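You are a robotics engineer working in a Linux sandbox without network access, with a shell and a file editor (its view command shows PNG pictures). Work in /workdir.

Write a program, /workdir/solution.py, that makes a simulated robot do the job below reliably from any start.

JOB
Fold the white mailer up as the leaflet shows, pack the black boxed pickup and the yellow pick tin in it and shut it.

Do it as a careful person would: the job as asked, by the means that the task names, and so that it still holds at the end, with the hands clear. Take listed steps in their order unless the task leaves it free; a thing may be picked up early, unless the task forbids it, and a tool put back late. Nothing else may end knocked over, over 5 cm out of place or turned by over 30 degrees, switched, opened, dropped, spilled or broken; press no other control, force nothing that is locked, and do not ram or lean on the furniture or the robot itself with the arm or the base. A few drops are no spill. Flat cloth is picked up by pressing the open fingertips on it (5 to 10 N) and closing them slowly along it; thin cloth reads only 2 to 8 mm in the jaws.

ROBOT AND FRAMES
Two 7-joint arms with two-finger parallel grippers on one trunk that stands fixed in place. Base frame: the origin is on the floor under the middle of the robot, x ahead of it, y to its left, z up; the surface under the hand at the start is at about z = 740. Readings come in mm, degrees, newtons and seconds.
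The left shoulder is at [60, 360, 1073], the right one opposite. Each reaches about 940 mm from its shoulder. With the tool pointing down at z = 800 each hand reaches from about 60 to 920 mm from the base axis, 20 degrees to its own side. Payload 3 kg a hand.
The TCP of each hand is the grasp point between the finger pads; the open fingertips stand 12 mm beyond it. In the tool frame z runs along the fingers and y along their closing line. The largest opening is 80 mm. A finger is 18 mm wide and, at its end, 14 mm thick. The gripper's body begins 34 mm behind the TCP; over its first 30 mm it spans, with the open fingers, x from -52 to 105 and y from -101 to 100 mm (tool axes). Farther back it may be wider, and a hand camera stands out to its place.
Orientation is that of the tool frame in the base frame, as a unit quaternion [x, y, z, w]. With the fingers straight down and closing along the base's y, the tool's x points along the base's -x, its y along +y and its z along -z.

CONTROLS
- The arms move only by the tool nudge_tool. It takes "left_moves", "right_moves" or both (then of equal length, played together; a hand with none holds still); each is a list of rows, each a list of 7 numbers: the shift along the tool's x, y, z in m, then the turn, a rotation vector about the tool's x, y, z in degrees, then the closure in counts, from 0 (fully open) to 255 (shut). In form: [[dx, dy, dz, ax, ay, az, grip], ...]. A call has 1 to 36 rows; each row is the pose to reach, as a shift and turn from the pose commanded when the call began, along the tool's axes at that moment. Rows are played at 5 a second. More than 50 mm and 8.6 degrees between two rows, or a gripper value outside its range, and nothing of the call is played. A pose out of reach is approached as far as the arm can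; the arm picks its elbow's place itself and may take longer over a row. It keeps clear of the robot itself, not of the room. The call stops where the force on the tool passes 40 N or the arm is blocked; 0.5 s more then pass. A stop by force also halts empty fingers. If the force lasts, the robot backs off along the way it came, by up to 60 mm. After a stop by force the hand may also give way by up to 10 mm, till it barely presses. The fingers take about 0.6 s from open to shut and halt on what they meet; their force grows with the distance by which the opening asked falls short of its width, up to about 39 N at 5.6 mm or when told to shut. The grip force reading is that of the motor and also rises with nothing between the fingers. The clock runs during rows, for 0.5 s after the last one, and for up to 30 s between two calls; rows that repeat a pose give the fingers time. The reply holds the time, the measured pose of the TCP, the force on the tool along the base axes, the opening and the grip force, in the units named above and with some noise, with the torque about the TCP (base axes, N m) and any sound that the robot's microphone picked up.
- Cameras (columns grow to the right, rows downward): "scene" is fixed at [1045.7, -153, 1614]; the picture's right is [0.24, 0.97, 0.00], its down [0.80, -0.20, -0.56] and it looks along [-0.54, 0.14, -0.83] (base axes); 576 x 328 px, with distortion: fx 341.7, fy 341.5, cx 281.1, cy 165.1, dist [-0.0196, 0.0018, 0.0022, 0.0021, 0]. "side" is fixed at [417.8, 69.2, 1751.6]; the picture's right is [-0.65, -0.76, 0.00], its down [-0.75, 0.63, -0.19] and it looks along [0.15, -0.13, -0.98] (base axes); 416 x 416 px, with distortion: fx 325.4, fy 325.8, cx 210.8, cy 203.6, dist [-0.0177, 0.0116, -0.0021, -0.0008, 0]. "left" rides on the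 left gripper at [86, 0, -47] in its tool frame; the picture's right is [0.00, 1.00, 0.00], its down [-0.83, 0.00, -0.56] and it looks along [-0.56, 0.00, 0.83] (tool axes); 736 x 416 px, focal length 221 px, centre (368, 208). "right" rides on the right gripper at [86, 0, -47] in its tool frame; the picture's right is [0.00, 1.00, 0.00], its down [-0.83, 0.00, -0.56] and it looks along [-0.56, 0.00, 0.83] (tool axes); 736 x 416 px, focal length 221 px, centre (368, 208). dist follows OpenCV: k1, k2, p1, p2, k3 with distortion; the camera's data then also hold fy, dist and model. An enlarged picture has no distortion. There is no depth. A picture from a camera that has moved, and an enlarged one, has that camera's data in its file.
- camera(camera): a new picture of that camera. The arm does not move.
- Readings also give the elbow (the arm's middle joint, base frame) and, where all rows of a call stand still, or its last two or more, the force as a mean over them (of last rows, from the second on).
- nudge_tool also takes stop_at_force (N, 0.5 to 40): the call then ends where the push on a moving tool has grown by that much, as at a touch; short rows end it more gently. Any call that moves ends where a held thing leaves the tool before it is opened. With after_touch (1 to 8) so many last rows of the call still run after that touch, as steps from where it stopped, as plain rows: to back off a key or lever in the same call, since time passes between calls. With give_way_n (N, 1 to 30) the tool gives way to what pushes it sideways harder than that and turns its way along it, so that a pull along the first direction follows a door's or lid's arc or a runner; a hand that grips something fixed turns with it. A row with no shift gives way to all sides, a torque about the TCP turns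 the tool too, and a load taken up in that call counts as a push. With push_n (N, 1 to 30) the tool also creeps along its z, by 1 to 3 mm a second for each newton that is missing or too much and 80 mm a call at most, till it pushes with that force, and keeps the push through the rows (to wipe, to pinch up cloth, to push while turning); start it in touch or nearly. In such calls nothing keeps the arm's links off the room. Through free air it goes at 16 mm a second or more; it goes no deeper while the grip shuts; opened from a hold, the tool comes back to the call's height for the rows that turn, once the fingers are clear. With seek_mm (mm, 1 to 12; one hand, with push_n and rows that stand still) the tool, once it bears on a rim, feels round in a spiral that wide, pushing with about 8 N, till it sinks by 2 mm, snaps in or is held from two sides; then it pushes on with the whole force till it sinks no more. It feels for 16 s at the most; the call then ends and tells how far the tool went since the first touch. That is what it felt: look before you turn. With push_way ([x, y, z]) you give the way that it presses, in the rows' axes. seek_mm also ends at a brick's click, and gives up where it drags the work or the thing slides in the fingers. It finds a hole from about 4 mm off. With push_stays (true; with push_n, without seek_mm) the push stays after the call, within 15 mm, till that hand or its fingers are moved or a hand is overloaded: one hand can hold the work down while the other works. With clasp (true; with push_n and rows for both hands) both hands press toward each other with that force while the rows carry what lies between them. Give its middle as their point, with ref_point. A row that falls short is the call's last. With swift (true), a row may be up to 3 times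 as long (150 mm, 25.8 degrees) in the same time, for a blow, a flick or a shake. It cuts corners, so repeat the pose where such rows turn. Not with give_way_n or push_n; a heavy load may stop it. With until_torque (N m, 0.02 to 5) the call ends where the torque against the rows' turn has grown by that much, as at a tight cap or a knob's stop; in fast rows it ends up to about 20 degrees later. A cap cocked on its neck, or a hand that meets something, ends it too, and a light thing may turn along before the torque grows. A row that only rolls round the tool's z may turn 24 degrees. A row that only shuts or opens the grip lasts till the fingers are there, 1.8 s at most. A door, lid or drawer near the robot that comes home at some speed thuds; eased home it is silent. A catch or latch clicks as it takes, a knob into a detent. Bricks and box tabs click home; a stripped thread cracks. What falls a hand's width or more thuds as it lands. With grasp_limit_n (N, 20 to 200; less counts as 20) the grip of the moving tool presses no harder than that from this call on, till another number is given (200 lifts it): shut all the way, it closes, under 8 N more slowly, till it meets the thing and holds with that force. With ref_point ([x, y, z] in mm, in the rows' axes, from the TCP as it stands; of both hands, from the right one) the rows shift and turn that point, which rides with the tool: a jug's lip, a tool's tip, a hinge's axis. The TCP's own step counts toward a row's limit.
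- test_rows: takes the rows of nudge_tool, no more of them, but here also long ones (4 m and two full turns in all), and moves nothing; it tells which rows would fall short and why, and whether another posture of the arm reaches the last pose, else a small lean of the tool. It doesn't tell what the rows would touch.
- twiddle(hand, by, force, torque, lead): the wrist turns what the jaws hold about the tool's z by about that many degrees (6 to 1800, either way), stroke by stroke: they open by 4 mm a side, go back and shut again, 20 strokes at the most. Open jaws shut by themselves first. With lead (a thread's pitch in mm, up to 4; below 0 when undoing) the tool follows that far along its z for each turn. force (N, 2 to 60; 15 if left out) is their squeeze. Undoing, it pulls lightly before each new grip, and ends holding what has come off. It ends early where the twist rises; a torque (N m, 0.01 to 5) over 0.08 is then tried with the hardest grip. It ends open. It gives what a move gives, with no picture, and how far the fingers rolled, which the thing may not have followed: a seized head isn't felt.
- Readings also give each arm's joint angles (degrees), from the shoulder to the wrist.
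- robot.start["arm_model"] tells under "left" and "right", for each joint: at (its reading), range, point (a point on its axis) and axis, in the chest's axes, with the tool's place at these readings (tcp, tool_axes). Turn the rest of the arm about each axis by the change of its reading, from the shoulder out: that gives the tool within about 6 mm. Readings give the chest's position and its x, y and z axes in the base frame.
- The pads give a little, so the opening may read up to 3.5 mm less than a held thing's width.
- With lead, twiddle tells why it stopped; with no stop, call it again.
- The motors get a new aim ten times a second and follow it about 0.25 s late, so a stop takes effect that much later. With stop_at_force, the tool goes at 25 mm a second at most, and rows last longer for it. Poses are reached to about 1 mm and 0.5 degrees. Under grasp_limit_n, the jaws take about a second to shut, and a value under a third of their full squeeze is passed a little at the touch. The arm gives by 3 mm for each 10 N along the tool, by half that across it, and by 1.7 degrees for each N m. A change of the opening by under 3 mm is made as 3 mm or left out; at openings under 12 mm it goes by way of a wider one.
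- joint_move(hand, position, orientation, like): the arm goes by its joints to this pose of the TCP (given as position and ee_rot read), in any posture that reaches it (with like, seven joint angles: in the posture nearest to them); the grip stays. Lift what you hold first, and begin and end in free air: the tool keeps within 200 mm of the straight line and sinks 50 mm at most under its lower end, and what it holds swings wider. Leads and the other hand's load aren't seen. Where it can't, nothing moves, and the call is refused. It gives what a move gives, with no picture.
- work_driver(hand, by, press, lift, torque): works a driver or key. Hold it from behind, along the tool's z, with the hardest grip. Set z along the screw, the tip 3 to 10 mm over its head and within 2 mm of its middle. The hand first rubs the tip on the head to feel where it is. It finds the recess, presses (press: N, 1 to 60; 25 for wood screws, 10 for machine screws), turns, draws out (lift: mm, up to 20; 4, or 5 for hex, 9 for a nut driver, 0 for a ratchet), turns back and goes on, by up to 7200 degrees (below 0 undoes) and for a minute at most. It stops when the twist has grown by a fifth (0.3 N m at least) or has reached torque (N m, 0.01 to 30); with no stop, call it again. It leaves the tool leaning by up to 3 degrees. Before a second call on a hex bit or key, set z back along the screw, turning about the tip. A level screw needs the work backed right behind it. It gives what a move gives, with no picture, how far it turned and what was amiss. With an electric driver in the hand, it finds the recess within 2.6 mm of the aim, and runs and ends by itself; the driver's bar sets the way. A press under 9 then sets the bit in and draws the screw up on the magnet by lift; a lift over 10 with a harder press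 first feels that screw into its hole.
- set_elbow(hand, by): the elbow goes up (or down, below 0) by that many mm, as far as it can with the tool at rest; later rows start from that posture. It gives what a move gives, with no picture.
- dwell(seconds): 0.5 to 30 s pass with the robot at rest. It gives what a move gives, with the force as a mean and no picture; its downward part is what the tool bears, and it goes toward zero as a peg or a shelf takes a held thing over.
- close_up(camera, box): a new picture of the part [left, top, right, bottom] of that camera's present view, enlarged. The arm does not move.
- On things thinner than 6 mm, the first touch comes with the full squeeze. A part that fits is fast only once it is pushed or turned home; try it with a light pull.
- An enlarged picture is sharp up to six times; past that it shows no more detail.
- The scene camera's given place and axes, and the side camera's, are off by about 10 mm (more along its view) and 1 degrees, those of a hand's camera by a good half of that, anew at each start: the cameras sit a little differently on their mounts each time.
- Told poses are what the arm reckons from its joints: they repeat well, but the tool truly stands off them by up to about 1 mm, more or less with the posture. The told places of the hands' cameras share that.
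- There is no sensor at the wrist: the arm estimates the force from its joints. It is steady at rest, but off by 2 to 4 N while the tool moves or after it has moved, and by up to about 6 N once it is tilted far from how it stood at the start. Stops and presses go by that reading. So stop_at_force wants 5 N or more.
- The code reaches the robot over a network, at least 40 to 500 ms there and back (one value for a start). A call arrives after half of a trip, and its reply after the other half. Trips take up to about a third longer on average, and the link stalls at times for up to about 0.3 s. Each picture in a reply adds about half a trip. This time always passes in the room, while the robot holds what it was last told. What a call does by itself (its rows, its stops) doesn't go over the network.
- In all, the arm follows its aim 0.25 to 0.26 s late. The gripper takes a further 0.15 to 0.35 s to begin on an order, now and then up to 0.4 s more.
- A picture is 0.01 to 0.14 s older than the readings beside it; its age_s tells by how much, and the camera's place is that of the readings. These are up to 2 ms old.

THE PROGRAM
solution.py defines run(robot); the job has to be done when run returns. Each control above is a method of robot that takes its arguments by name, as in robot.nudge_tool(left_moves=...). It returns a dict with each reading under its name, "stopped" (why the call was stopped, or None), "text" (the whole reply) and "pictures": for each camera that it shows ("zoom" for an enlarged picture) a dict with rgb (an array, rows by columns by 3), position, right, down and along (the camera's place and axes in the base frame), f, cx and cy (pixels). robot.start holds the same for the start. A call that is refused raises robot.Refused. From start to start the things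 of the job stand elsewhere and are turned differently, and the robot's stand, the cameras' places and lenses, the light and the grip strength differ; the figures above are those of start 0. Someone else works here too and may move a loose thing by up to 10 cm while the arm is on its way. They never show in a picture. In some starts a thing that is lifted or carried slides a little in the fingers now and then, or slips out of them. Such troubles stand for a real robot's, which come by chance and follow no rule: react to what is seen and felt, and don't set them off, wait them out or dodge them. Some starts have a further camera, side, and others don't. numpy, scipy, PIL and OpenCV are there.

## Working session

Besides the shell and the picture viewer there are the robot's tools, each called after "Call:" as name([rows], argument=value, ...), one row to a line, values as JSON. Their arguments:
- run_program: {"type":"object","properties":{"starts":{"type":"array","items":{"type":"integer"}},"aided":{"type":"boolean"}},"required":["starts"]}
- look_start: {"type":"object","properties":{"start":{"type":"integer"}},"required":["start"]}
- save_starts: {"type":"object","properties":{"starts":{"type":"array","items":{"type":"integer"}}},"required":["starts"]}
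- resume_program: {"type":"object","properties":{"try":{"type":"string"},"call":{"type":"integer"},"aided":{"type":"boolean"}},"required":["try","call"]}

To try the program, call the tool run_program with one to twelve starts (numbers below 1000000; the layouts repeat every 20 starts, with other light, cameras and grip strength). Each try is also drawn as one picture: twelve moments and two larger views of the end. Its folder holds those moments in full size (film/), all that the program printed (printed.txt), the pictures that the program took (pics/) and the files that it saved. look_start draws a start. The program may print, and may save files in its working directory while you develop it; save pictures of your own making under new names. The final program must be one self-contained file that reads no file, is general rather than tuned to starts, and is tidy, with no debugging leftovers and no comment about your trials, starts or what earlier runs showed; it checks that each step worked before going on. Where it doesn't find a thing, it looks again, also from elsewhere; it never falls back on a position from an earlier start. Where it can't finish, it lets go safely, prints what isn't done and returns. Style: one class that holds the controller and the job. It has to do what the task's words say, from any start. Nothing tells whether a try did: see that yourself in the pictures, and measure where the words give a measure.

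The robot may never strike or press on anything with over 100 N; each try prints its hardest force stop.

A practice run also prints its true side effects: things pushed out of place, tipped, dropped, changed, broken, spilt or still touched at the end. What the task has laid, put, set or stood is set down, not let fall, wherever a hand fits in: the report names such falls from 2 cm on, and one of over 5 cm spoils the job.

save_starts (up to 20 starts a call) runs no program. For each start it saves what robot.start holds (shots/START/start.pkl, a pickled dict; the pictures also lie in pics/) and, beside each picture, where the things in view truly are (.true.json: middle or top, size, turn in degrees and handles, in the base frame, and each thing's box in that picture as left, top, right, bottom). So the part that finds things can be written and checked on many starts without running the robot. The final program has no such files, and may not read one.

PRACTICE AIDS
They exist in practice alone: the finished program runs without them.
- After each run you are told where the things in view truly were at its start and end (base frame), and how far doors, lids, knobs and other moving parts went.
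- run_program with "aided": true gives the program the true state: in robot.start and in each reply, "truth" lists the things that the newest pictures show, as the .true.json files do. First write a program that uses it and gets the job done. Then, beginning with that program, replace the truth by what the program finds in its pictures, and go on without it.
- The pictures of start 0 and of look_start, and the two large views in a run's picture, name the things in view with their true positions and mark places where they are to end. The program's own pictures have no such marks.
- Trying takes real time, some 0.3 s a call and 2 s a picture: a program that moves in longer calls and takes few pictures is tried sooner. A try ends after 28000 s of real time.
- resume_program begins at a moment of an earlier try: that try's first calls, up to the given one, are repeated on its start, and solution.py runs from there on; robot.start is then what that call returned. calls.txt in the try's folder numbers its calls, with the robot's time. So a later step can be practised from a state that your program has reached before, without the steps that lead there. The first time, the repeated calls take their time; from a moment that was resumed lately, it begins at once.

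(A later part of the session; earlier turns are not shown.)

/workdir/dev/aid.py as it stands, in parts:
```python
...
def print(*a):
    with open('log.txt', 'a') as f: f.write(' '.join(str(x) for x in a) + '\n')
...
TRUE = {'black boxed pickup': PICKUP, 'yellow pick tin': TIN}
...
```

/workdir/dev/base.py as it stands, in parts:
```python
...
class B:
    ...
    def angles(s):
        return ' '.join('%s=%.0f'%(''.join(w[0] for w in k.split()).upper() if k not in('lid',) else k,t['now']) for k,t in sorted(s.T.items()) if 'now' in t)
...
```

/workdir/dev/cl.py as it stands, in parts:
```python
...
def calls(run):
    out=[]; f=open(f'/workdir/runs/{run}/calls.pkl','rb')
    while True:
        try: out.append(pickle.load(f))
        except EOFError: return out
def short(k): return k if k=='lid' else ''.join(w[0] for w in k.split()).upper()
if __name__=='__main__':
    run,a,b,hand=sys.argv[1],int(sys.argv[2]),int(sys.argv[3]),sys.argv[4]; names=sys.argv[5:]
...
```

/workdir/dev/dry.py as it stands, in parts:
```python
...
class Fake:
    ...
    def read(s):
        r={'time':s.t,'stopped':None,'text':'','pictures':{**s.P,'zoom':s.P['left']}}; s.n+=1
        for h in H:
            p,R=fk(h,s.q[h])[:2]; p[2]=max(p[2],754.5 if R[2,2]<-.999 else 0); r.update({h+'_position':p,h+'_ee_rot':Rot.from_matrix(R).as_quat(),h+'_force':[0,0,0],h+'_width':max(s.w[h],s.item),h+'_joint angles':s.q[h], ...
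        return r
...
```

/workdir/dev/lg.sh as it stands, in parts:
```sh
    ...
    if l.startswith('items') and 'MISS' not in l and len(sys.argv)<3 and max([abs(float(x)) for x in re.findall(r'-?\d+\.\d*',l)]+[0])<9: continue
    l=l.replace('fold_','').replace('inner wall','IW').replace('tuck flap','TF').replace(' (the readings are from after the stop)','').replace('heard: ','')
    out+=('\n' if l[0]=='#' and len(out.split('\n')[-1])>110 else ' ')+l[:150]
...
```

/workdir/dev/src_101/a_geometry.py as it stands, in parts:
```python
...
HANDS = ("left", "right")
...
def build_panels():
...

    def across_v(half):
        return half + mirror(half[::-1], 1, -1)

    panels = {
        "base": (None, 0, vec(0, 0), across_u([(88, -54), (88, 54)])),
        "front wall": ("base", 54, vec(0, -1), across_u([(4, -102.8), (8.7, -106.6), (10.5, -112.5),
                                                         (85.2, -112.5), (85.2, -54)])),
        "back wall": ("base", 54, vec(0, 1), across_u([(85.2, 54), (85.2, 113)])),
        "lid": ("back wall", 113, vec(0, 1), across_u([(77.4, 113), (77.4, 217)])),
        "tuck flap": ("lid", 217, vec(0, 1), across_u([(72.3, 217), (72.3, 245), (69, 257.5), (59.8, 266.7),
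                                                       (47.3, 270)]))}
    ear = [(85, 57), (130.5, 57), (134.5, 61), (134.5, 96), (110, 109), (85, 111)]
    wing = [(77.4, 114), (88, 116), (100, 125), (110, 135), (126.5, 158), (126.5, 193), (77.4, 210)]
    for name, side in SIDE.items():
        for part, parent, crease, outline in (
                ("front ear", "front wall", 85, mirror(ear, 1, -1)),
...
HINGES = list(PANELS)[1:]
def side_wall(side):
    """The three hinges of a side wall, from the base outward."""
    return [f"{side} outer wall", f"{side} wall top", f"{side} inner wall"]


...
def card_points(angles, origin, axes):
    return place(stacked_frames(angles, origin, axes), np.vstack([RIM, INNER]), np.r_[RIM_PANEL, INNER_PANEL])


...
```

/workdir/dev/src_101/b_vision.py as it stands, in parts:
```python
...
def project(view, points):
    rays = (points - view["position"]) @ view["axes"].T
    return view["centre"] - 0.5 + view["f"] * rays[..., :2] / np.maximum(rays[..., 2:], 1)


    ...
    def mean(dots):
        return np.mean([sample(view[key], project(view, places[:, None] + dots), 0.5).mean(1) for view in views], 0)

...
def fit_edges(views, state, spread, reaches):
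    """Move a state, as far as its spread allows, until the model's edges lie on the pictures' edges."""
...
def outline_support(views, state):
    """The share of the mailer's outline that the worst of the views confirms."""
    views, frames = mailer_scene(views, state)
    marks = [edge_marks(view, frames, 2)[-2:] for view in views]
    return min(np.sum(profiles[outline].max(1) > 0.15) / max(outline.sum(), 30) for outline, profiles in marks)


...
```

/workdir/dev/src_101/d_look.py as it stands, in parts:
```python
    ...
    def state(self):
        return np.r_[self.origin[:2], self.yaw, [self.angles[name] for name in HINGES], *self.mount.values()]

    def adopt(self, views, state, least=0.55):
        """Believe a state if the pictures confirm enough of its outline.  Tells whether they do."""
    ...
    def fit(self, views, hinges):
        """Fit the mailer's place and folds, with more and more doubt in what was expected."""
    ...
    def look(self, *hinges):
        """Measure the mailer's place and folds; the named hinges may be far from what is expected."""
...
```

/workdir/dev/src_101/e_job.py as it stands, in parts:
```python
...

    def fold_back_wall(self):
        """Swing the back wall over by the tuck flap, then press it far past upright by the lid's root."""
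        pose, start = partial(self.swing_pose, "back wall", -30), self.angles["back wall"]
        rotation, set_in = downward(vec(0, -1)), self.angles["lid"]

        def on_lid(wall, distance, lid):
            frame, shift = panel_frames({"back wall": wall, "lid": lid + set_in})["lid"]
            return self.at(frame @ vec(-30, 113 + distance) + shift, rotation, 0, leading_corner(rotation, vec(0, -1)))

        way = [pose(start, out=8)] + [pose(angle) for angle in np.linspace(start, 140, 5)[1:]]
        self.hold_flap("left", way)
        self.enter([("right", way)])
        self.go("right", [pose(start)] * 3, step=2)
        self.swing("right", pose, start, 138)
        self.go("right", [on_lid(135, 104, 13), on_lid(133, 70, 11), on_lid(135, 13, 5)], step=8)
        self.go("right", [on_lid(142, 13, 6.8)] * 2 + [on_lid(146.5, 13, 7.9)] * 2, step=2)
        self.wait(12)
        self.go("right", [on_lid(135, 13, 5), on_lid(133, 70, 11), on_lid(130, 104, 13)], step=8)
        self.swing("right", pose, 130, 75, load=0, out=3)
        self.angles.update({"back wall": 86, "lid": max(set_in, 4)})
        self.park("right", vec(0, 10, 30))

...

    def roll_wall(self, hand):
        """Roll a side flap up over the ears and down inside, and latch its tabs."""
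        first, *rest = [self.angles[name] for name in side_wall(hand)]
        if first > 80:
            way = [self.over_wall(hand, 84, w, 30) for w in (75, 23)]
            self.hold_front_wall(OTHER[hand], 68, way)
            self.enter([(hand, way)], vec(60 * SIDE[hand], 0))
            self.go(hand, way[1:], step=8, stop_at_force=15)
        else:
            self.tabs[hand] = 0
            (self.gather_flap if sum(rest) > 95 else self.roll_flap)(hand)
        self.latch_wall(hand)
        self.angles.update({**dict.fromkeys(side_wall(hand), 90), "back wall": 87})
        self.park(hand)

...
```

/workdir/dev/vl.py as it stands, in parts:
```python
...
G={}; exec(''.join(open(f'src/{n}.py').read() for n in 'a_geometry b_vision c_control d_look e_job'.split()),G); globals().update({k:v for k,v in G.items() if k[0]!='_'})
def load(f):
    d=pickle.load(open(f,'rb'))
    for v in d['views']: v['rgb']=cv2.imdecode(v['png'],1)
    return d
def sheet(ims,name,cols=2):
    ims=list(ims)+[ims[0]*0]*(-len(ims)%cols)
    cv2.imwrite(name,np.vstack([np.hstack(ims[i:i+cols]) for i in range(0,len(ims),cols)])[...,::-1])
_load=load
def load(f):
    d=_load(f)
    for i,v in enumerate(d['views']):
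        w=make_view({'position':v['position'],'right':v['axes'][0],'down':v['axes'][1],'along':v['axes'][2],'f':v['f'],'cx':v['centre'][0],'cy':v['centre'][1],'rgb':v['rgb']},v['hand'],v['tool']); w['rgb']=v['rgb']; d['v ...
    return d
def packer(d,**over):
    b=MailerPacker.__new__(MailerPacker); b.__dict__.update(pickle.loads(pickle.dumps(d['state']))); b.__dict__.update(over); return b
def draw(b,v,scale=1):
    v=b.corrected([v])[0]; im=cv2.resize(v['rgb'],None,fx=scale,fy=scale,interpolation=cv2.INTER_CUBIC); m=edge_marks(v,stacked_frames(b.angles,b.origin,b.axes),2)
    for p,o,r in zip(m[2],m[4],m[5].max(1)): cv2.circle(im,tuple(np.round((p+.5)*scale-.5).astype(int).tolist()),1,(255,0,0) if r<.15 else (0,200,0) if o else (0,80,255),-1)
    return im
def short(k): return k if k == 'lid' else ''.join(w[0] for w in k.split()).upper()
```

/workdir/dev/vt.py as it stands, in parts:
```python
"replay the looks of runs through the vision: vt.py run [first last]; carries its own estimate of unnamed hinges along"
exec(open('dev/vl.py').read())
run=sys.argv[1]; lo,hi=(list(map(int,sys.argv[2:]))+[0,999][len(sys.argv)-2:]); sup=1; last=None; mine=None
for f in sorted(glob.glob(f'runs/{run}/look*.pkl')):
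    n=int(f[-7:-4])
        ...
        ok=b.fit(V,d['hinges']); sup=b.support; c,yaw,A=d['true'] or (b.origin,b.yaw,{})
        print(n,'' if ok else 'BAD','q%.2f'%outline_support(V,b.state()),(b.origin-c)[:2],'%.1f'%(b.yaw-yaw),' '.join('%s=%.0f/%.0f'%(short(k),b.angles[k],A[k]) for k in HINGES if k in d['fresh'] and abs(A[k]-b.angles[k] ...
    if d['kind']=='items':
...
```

View /tmp/a.png

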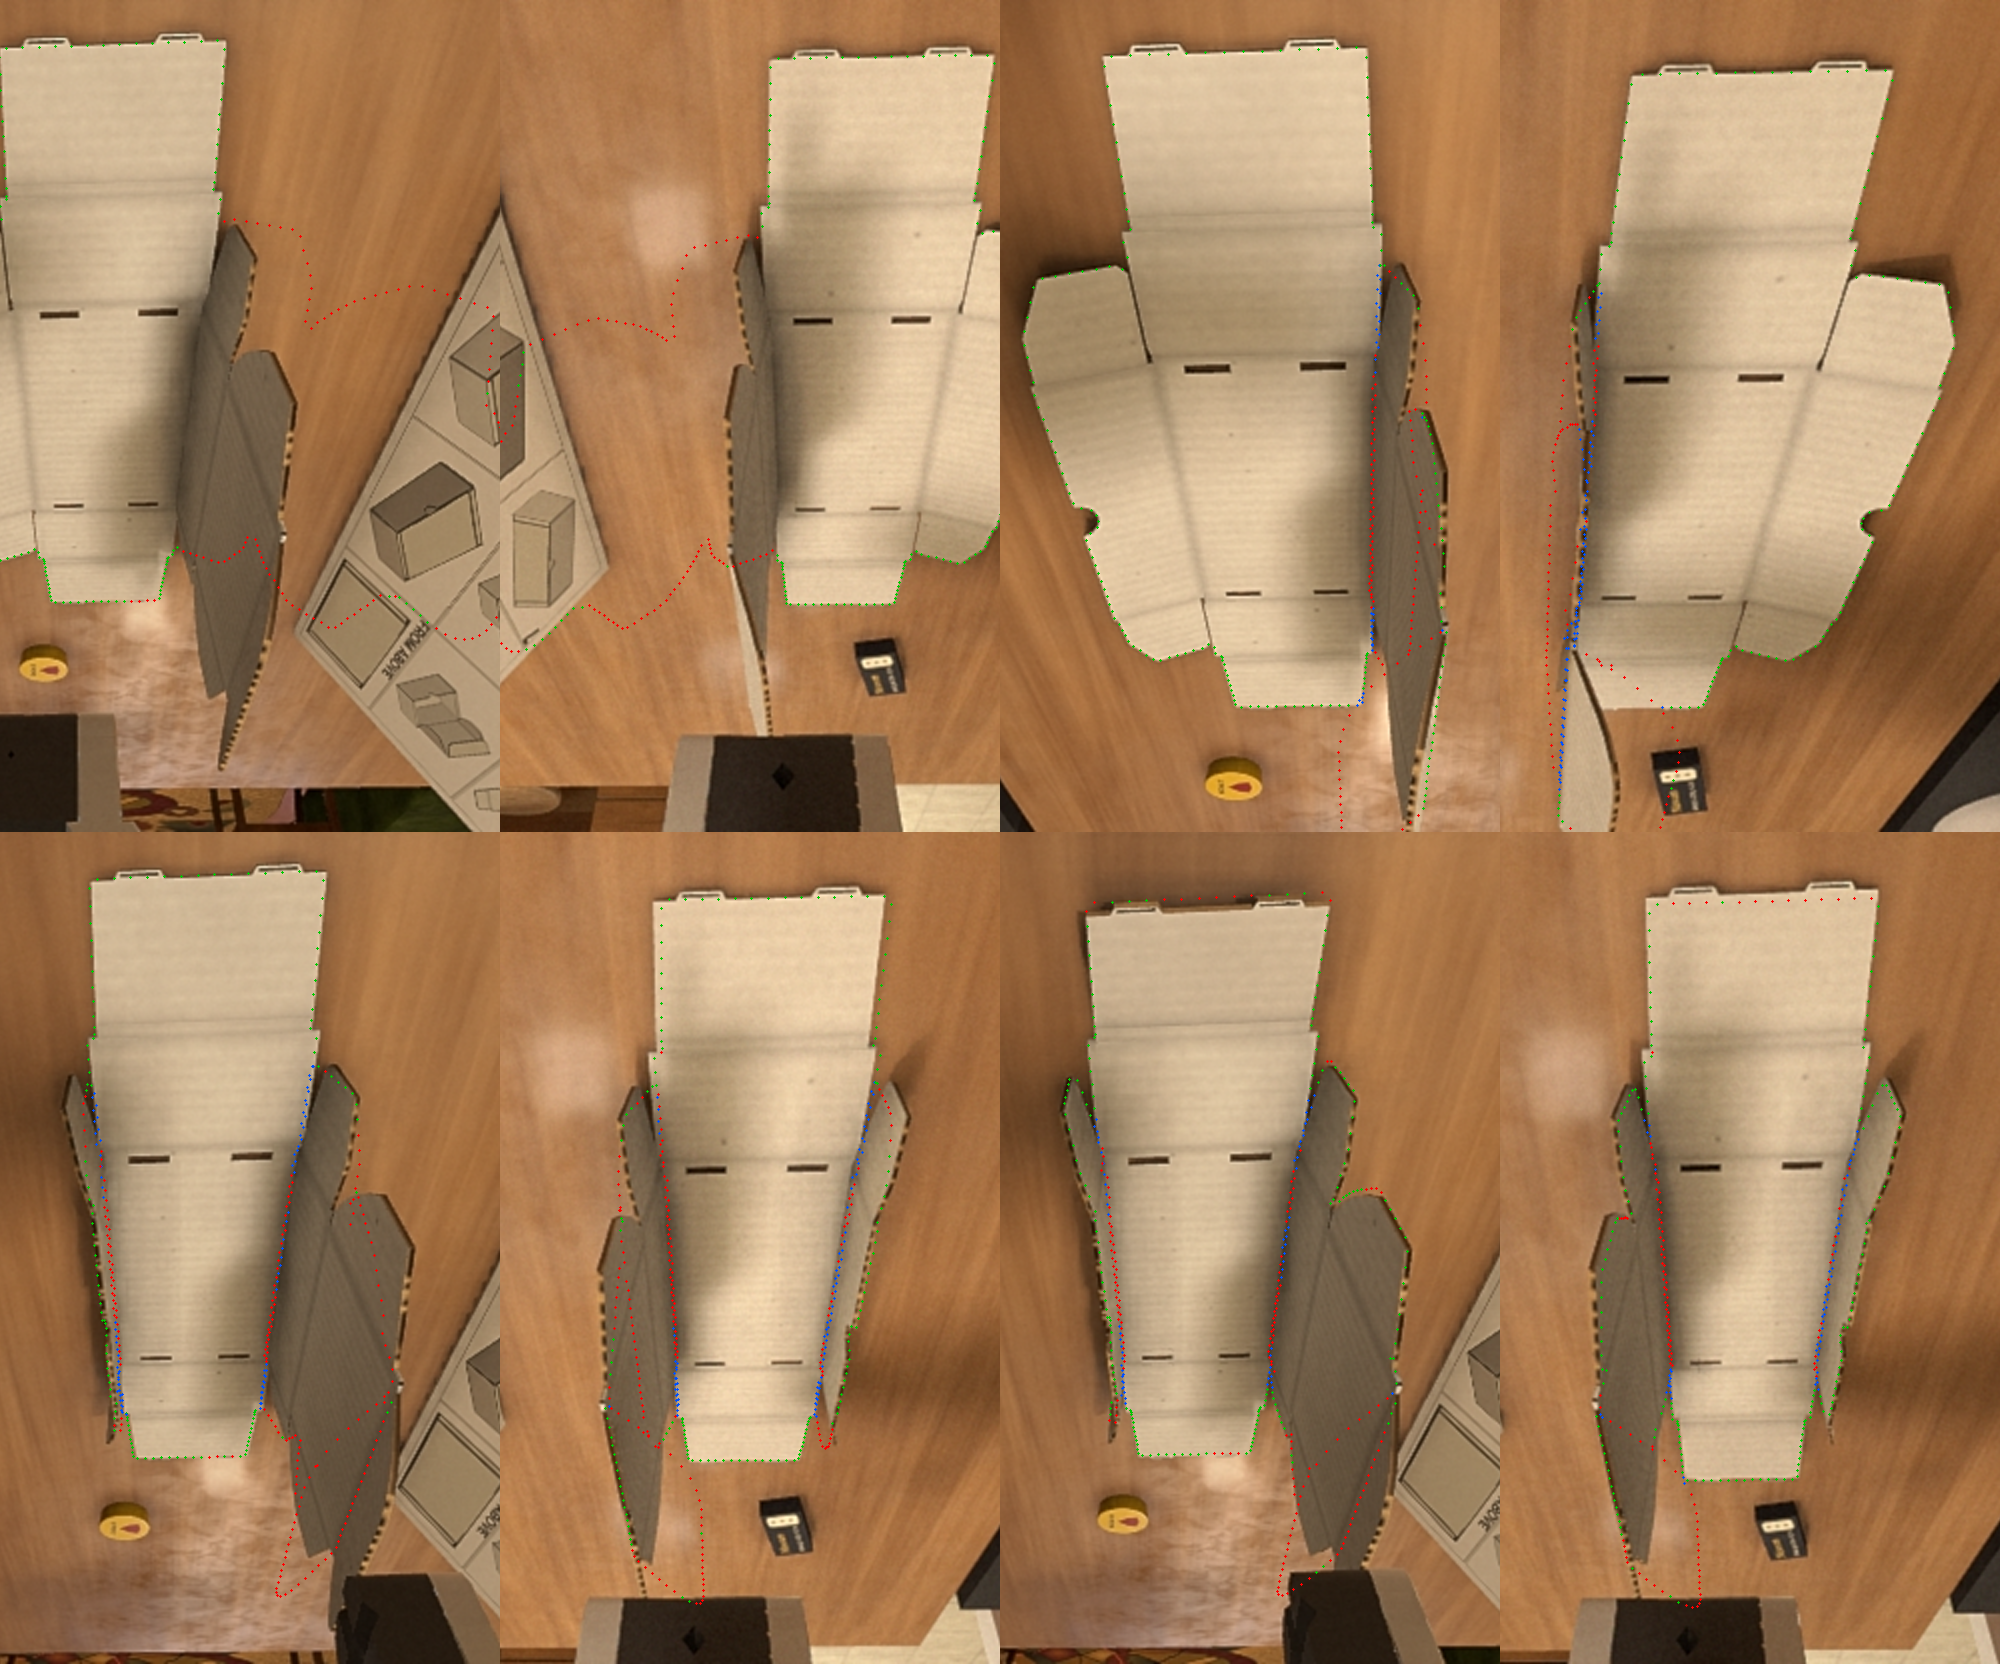

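```bash
cd /workdir && cat > dev/vs.py <<'E'
"sequential replay of a run's looks with the present vision: vs.py run [run...]; work's own updates are applied to my estimate"
exec(open('dev/vl.py').read())
sys.path.insert(0,'dev'); from cl import calls
def replay(run,verbose):
    C=calls(run); times=np.array([c['reply'].get('time',0) for c in C]); mine=None; after=None; sup=1; out=[]; lasttime=None
    for f in sorted(glob.glob(f'runs/{run}/look*.pkl')):
        n=int(f[-7:-4]); d=_load(f)
        if d['kind']!='fit': continue
        d=load(f); t=time.process_time(); b=packer(d,support=sup); V=d['views']; hinges=tuple(h for h in d['hinges'] if h!='back wall')
        i=np.searchsorted(times,d['time']+1e-6); op=C[min(i,len(C))-1]['op']
        if op=='fold_back_wall' : hinges+=('back wall',)
        if mine is not None:
            for k in HINGES:
                if abs(b.angles[k]-after[k])<1e-9: b.angles[k]=mine[k]
                elif op=='curl': b.angles[k]=14+0.4*mine[k]
        if 'look_hinges' in G: hinges=G['look_hinges'](b,hinges)
        elif b.angles['back wall']>45: hinges+=('back wall',)
        # the run's own estimate after this look
        j=i
        while j<len(C)-1 and C[j]['state']['support']==d['state']['support'] and j<i+3: j+=1
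        after=dict(C[min(j,len(C)-1)]['state']['angles']) if i<len(C) else dict(b.angles)
        ok=b.fit(V,hinges); sup=b.support; mine=dict(b.angles); c,yaw,A=d['true']
        for h in HANDS:
            if op=='roll_wall' and mine[f'{h} outer wall']>80: mine.update(dict.fromkeys(side_wall(h),90))
        err={k:b.angles[k]-A[k] for k in HINGES if k in d['fresh']}; q=outline_support(V,b.state())
        out.append(dict(run=run,n=n,ok=ok,q=q,err=err,op=op,shift=(b.origin-c)[:2],angles=dict(b.angles),true=A))
        if verbose and (not ok or q<0.8 or max(map(abs,err.values()),default=0)>5): print(run[-7:],n,op[:10],'' if ok else 'BAD','q%.2f'%q,(b.origin-c)[:2],'BW%.0f lid%.0f TF%.0f |'%tuple(b.angles[k] for k in ('back wall','lid','tuck flap')),' '.join('%s=%.0f/%.0f'%(short(k),b.angles[k],A[k]) for k in err if abs(err[k])>5),'%.1fs'%(time.process_time()-t),flush=True)
    return out
if __name__=='__main__':
    for run in sys.argv[1:]:
        o=replay(run,1); pickle.dump(o,open(f'/tmp/vs_{run}.pkl','wb')); print(run,'looks',len(o),'mean q %.3f'%np.mean([x['q'] for x in o]),'bad',sum(not x['ok'] for x in o),'errs>5:',sum(abs(e)>5 for x in o for e in x['err'].values()))
E
(time python3 dev/vs.py 101_start30 101_start20) > /tmp/o1 2>&1 & (python3 dev/vs.py 101_start38 101_start24) > /tmp/o2 2>&1; wait; cat /tmp/o1 /tmp/o2 | cut -c1-170
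```

```text
start30 13 fold_back_  q0.86 [-0.4 -1.9] BW81 lid13 TF18 | lid=13/3 LBE=-4/-10 RBE=-0/-10 0.6s
start30 15 slide  q0.56 [-0.5 -1.8] BW24 lid16 TF18 | lid=16/3 LBE=-4/-10 RBE=-0/-10 RLW=14/0 5.7s
start30 16 fold_front  q0.69 [-0.3 -2.2] BW69 lid23 TF48 | lid=23/3 TF=48/20 LBE=-0/-10 LLW=17/0 RBE=-1/-10 RLW=7/1 3.3s
start30 17 fold_front BAD q0.57 [-1.7 -1.4] BW69 lid23 TF48 | lid=23/3 TF=48/20 LFE=-1/-13 LBE=-0/-10 LLW=17/0 RFE=-1/-13 RBE=-1/-10 RLW=7/1 6.5s
start30 19 fold_ear  q0.57 [-0.9 -1.8] BW21 lid21 TF49 | lid=21/3 TF=49/20 LFE=-2/-13 LLW=16/0 RFE=1/-13 RBE=-1/-10 RLW=6/1 6.2s
start30 21 fold_ear  q0.92 [-0.1 -2.3] BW81 lid4 TF57 | TF=57/20 3.1s
start30 22 fold_ear BAD q0.71 [-0.7  1.5] BW81 lid4 TF57 | TF=57/20 6.1s
start30 24 fold_ear BAD q0.72 [-0.4  1.4] BW81 lid4 TF57 | TF=57/20 6.4s
start30 26 fold_ear  q0.87 [-0.2 -1.9] BW81 lid4 TF54 | TF=54/20 0.5s
start30 27 fold_ear  q0.55 [-0.6 -2.6] BW34 lid0 TF56 | TF=56/20 6.8s
start30 29 fold_ear  q0.56 [-0.7 -2.3] BW35 lid2 TF22 | RBE=25/84 6.3s
start30 30 fold_ear  q0.79 [-0.2 -2.1] BW74 lid2 TF-28 | TF=-28/20 LIW=6/12 5.7s
start30 31 fold_ear  q0.60 [-0.6 -1.9] BW56 lid-23 TF-10 | lid=-23/2 TF=-10/20 LBE=-1/-10 LLW=39/0 LIW=7/12 RBE=93/84 RLW=9/1 6.0s
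start30 32 fold_ear  q0.61 [ 0.1 -1.8] BW58 lid-27 TF-11 | lid=-27/2 TF=-11/20 LBE=90/85 LLW=40/0 LIW=7/12 RBE=94/84 RLW=6/1 RIW=7/12 6.2s
start30 33 fold_ear  q0.69 [-0.5 -2.1] BW80 lid-17 TF-5 | lid=-17/2 TF=-5/20 LLW=17/0 RLW=14/1 3.7s
start30 34 fold_ear  q0.72 [-0.7 -1.5] BW80 lid-0 TF-48 | TF=-48/20 LIW=7/12 RIW=7/13 3.6s
start30 36 roll_wall  q0.72 [ 0.2 -1.5] BW80 lid0 TF-48 | TF=-48/20 LIW=6/12 RIW=6/13 0.8s
start30 37 roll_wall  q0.73 [-0.4 -1.6] BW80 lid0 TF-50 | TF=-50/20 LIW=6/12 RIW=7/13 0.8s
start30 38 roll_wall  q0.73 [-0.1 -1.8] BW79 lid0 TF-48 | TF=-48/20 LIW=5/12 RIW=7/13 0.7s
start30 39 roll_wall  q0.75 [ 0.  -1.6] BW79 lid0 TF-46 | TF=-46/20 LIW=5/12 RIW=6/13 0.7s
101_start30 looks 29 mean q 0.788 bad 3 errs>5: 70
start20 11 fold_back_  q0.87 [-1.7  0.1] BW83 lid7 TF23 | lid=7/2 RBE=-2/-11 0.6s
start20 25 pack  q0.78 [-3.  -0.5] BW86 lid2 TF23 | LBE=81/90 LOW=98/90 LWT=0/88 LIW=86/92 0.4s
start20 26 pack  q0.69 [-2.7 -0.3] BW88 lid1 TF22 | LOW=98/90 LWT=0/88 LIW=85/92 RBE=82/90 RWT=0/88 RIW=9/91 0.5s
start20 29 pack  q0.68 [-2.7 -0.3] BW87 lid2 TF21 | LOW=98/90 LWT=0/88 LIW=82/92 RBE=81/90 RWT=0/88 RIW=8/91 0.3s
start20 33 pack  q0.73 [-2.9 -0.2] BW87 lid3 TF21 | LOW=98/90 LWT=0/88 LIW=80/92 RBE=81/90 ROW=95/90 RWT=0/88 RIW=11/91 0.3s
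start20 37 pack  q0.68 [-2.8 -0.5] BW87 lid3 TF21 | LOW=98/90 LWT=0/88 LIW=79/92 RBE=81/90 ROW=97/90 RWT=0/88 RIW=10/91 0.3s
start20 39 fold_wing  q0.68 [-2.8  0. ] BW88 lid-0 TF21 | LFE=83/90 LOW=99/90 LWT=0/88 LIW=80/92 RBE=81/90 ROW=96/90 RWT=0/88 RIW=10/92 0.5s
start20 40 fold_wing  q0.74 [-3.1  0. ] BW88 lid1 TF21 | LFE=82/90 LOW=98/90 LWT=0/87 LIW=80/92 RBE=81/90 ROW=97/90 RWT=0/88 RIW=10/92 0.5s
start20 41 shut  q0.89 [-2.7 -0.2] BW90 lid90 TF88 | LBE=82/90 LOW=96/90 LWT=4/87 LIW=49/92 RFE=82/90 RWT=102/88 RIW=47/92 3.9s
101_start20 looks 25 mean q 0.845 bad 0 errs>5: 55

real	1m44.672s
user	1m43.158s
sys	0m0.222s
start38 16 fold_back_  q0.88 [-1.3  0.4] BW87 lid5 TF20 | RBE=-3/-10 0.6s
start38 18 slide  q0.80 [-1.1  0.4] BW74 lid3 TF23 | TF=23/66 0.3s
start38 19 slide  q0.73 [-1.3  0.7] BW73 lid2 TF23 | TF=23/64 0.3s
start38 20 fold_front  q0.59 [-0.9  0.4] BW50 lid1 TF25 | TF=25/64 LBE=-1/-10 6.4s
start38 22 curl  q0.56 [-0.9  1.1] BW45 lid3 TF31 | TF=31/64 LBE=0/-10 LLW=-6/0 6.6s
start38 31 roll_wall  q0.79 [-1.  -0.2] BW88 lid3 TF51 |  0.5s
start38 32 pack  q0.82 [-1.   0.1] BW90 lid-2 TF52 | RBE=83/90 0.5s
start38 35 pack  q0.78 [-0.8  0.1] BW91 lid-3 TF51 | RBE=83/90 0.3s
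start38 39 pack BAD q0.21 [-21.7   1. ] BW91 lid-3 TF51 | TF=51/66 RBE=83/90 5.7s
start38 41 pack BAD q0.21 [-21.7   1. ] BW91 lid-3 TF51 | TF=51/66 RBE=83/90 6.2s
start38 43 pack  q0.93 [-1.2  0.5] BW89 lid1 TF66 | LBE=82/90 RBE=82/90 0.3s
start38 47 pack BAD q0.16 [-9.2 -3.7] BW89 lid1 TF66 | TF=66/61 RBE=82/90 6.2s
start38 49 pack BAD q0.25 [-9.2 -3.6] BW89 lid1 TF66 | TF=66/61 RBE=82/90 6.2s
start38 51 fold_wing  q0.91 [-1.   0.7] BW89 lid-1 TF61 | LBE=83/90 RBE=83/90 0.3s
start38 53 fold_wing BAD q0.23 [-15.8   2.5] BW89 lid-1 TF61 | TF=61/50 RBE=83/90 6.5s
start38 55 fold_wing BAD q0.23 [-15.8   2.5] BW89 lid-1 TF61 | TF=61/50 RBE=83/90 6.9s
start38 57 fold_wing BAD q0.21 [-15.8   2.4] BW89 lid-1 TF61 | TF=61/50 LBE=83/90 RBE=83/90 6.3s
101_start38 looks 35 mean q 0.759 bad 7 errs>5: 29
start24 10 fold_back_  q0.91 [ 0.2 -0.4] BW80 lid16 TF17 | lid=16/4 LBE=1/-10 RBE=2/-10 0.6s
start24 12 slide  q0.90 [ 0.4 -0.4] BW76 lid20 TF16 | lid=20/4 TF=16/21 LBE=-2/-10 RBE=2/-10 0.3s
start24 13 slide  q0.83 [ 0.3 -0.1] BW75 lid21 TF16 | lid=21/4 TF=16/21 LBE=-2/-10 RBE=-2/-10 0.3s
start24 14 slide  q0.85 [-0.1 -0.1] BW80 lid9 TF20 | lid=9/4 RLW=5/0 0.3s
start24 15 curl  q0.84 [0.4 0.2] BW83 lid4 TF22 | LFE=1/-13 0.5s
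start24 17 curl BAD q0.28 [0.4 4.2] BW47 lid16 TF23 | lid=16/4 LFE=15/-13 LBE=10/-10 LLW=14/0 RFE=9/-13 RBE=10/-10 RLW=14/0 6.4s
start24 18 curl BAD q0.34 [-0.3  1.7] BW47 lid16 TF23 | lid=16/4 LFE=15/-13 LBE=10/-10 LLW=14/0 RFE=9/-13 RBE=10/-10 RLW=14/0 6.1s
start24 19 curl  q0.55 [ 0.6 -0.4] BW29 lid11 TF19 | lid=11/3 LBE=17/-10 LLW=124/0 RBE=36/-10 RLW=11/0 6.2s
start24 20 fold_ear  q0.58 [ 0.2 -0.2] BW27 lid12 TF22 | lid=12/3 LBE=18/-10 LLW=124/0 RBE=36/-10 RLW=12/0 5.5s
start24 21 fold_ear  q0.86 [-0.4 -0. ] BW78 lid2 TF24 | LFE=2/-13 0.5s
start24 22 fold_ear  q0.85 [ 0.4 -0.2] BW78 lid2 TF25 | LFE=1/-13 0.5s
start24 23 fold_ear  q0.86 [-0.   0.3] BW78 lid1 TF25 | LFE=1/-13 0.5s
start24 26 roll_wall  q0.93 [ 0.8 -1. ] BW88 lid2 TF23 | LBE=82/90 0.5s
start24 36 fold_wing  q0.80 [-0.  -0.4] BW89 lid2 TF20 |  0.5s
start24 38 shut  q0.96 [-0.  -0.3] BW91 lid90 TF82 | LBE=83/90 0.6s
101_start24 looks 25 mean q 0.822 bad 2 errs>5: 43
```

```bash
cd /workdir && cat > dev/vp.py <<'E'
"overlay of the TRUE angles (pose fitted) or the fit: vp.py run:look[t] ..."
exec(open('dev/vl.py').read())
ims=[]
for a in sys.argv[1:]:
    run,n=a.split(':'); true=n.endswith('t'); d=load(f'runs/{run}/look{int(n.rstrip("t")):03d}.pkl'); b=packer(d)
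    if true:
        c,yaw,A=d['true']; b.angles.update({k:A[k] for k in HINGES if k in d['fresh']}); b.origin,b.yaw=c,yaw
        sp=np.r_[20,20,8,[0 if k in d['fresh'] else 10 for k in HINGES],np.zeros(12)]; b.adopt(d['views'],fit_edges(d['views'],b.state(),sp,(8,5,3)),0)
    else: b.fit(d['views'],d['hinges'])
    for v in d['views'][-2:]:
        p=project(v,card_points(b.angles,b.origin,b.axes)); x=int(np.clip((p[:,0].min()+p[:,0].max())*.75-200,0,1104-400)); ims.append(draw(b,v,1.5)[:,x:x+400])
    print(a,'q%.2f'%outline_support(d['views'],b.state()),{short(k):round(v) for k,v in b.angles.items() if abs(v)>2},'stale:',[short(k) for k in HINGES if k not in d['fresh']])
sheet(ims,'/tmp/a.png',min(4,len(ims)))
E
python3 dev/vp.py 101_start24:10t 101_start24:17t 101_start24:13t 101_start38:20t
```

```text
101_start24:10t q0.94 {'FW': 18, 'BW': 87, 'lid': 4, 'TF': 21, 'LBE': -10, 'RBE': -10} stale: ['FW', 'BW', 'LFE', 'RFE']
101_start24:17t q0.86 {'FW': 88, 'BW': 83, 'lid': 4, 'TF': 21, 'LFE': -13, 'LBE': -10, 'LIW': 13, 'RFE': -13, 'RBE': -10} stale: ['FW', 'BW', 'LOW', 'ROW']
101_start24:13t q0.81 {'FW': 18, 'BW': 84, 'lid': 4, 'TF': 21, 'LBE': -10, 'RBE': -10} stale: ['FW', 'BW', 'LFE', 'RFE']
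101_start38:20t q0.90 {'FW': 86, 'BW': 73, 'lid': 4, 'TF': 64, 'LFE': -9, 'LBE': -10, 'RFE': -9, 'RBE': -10} stale: ['FW', 'BW', 'LOW', 'ROW']
```

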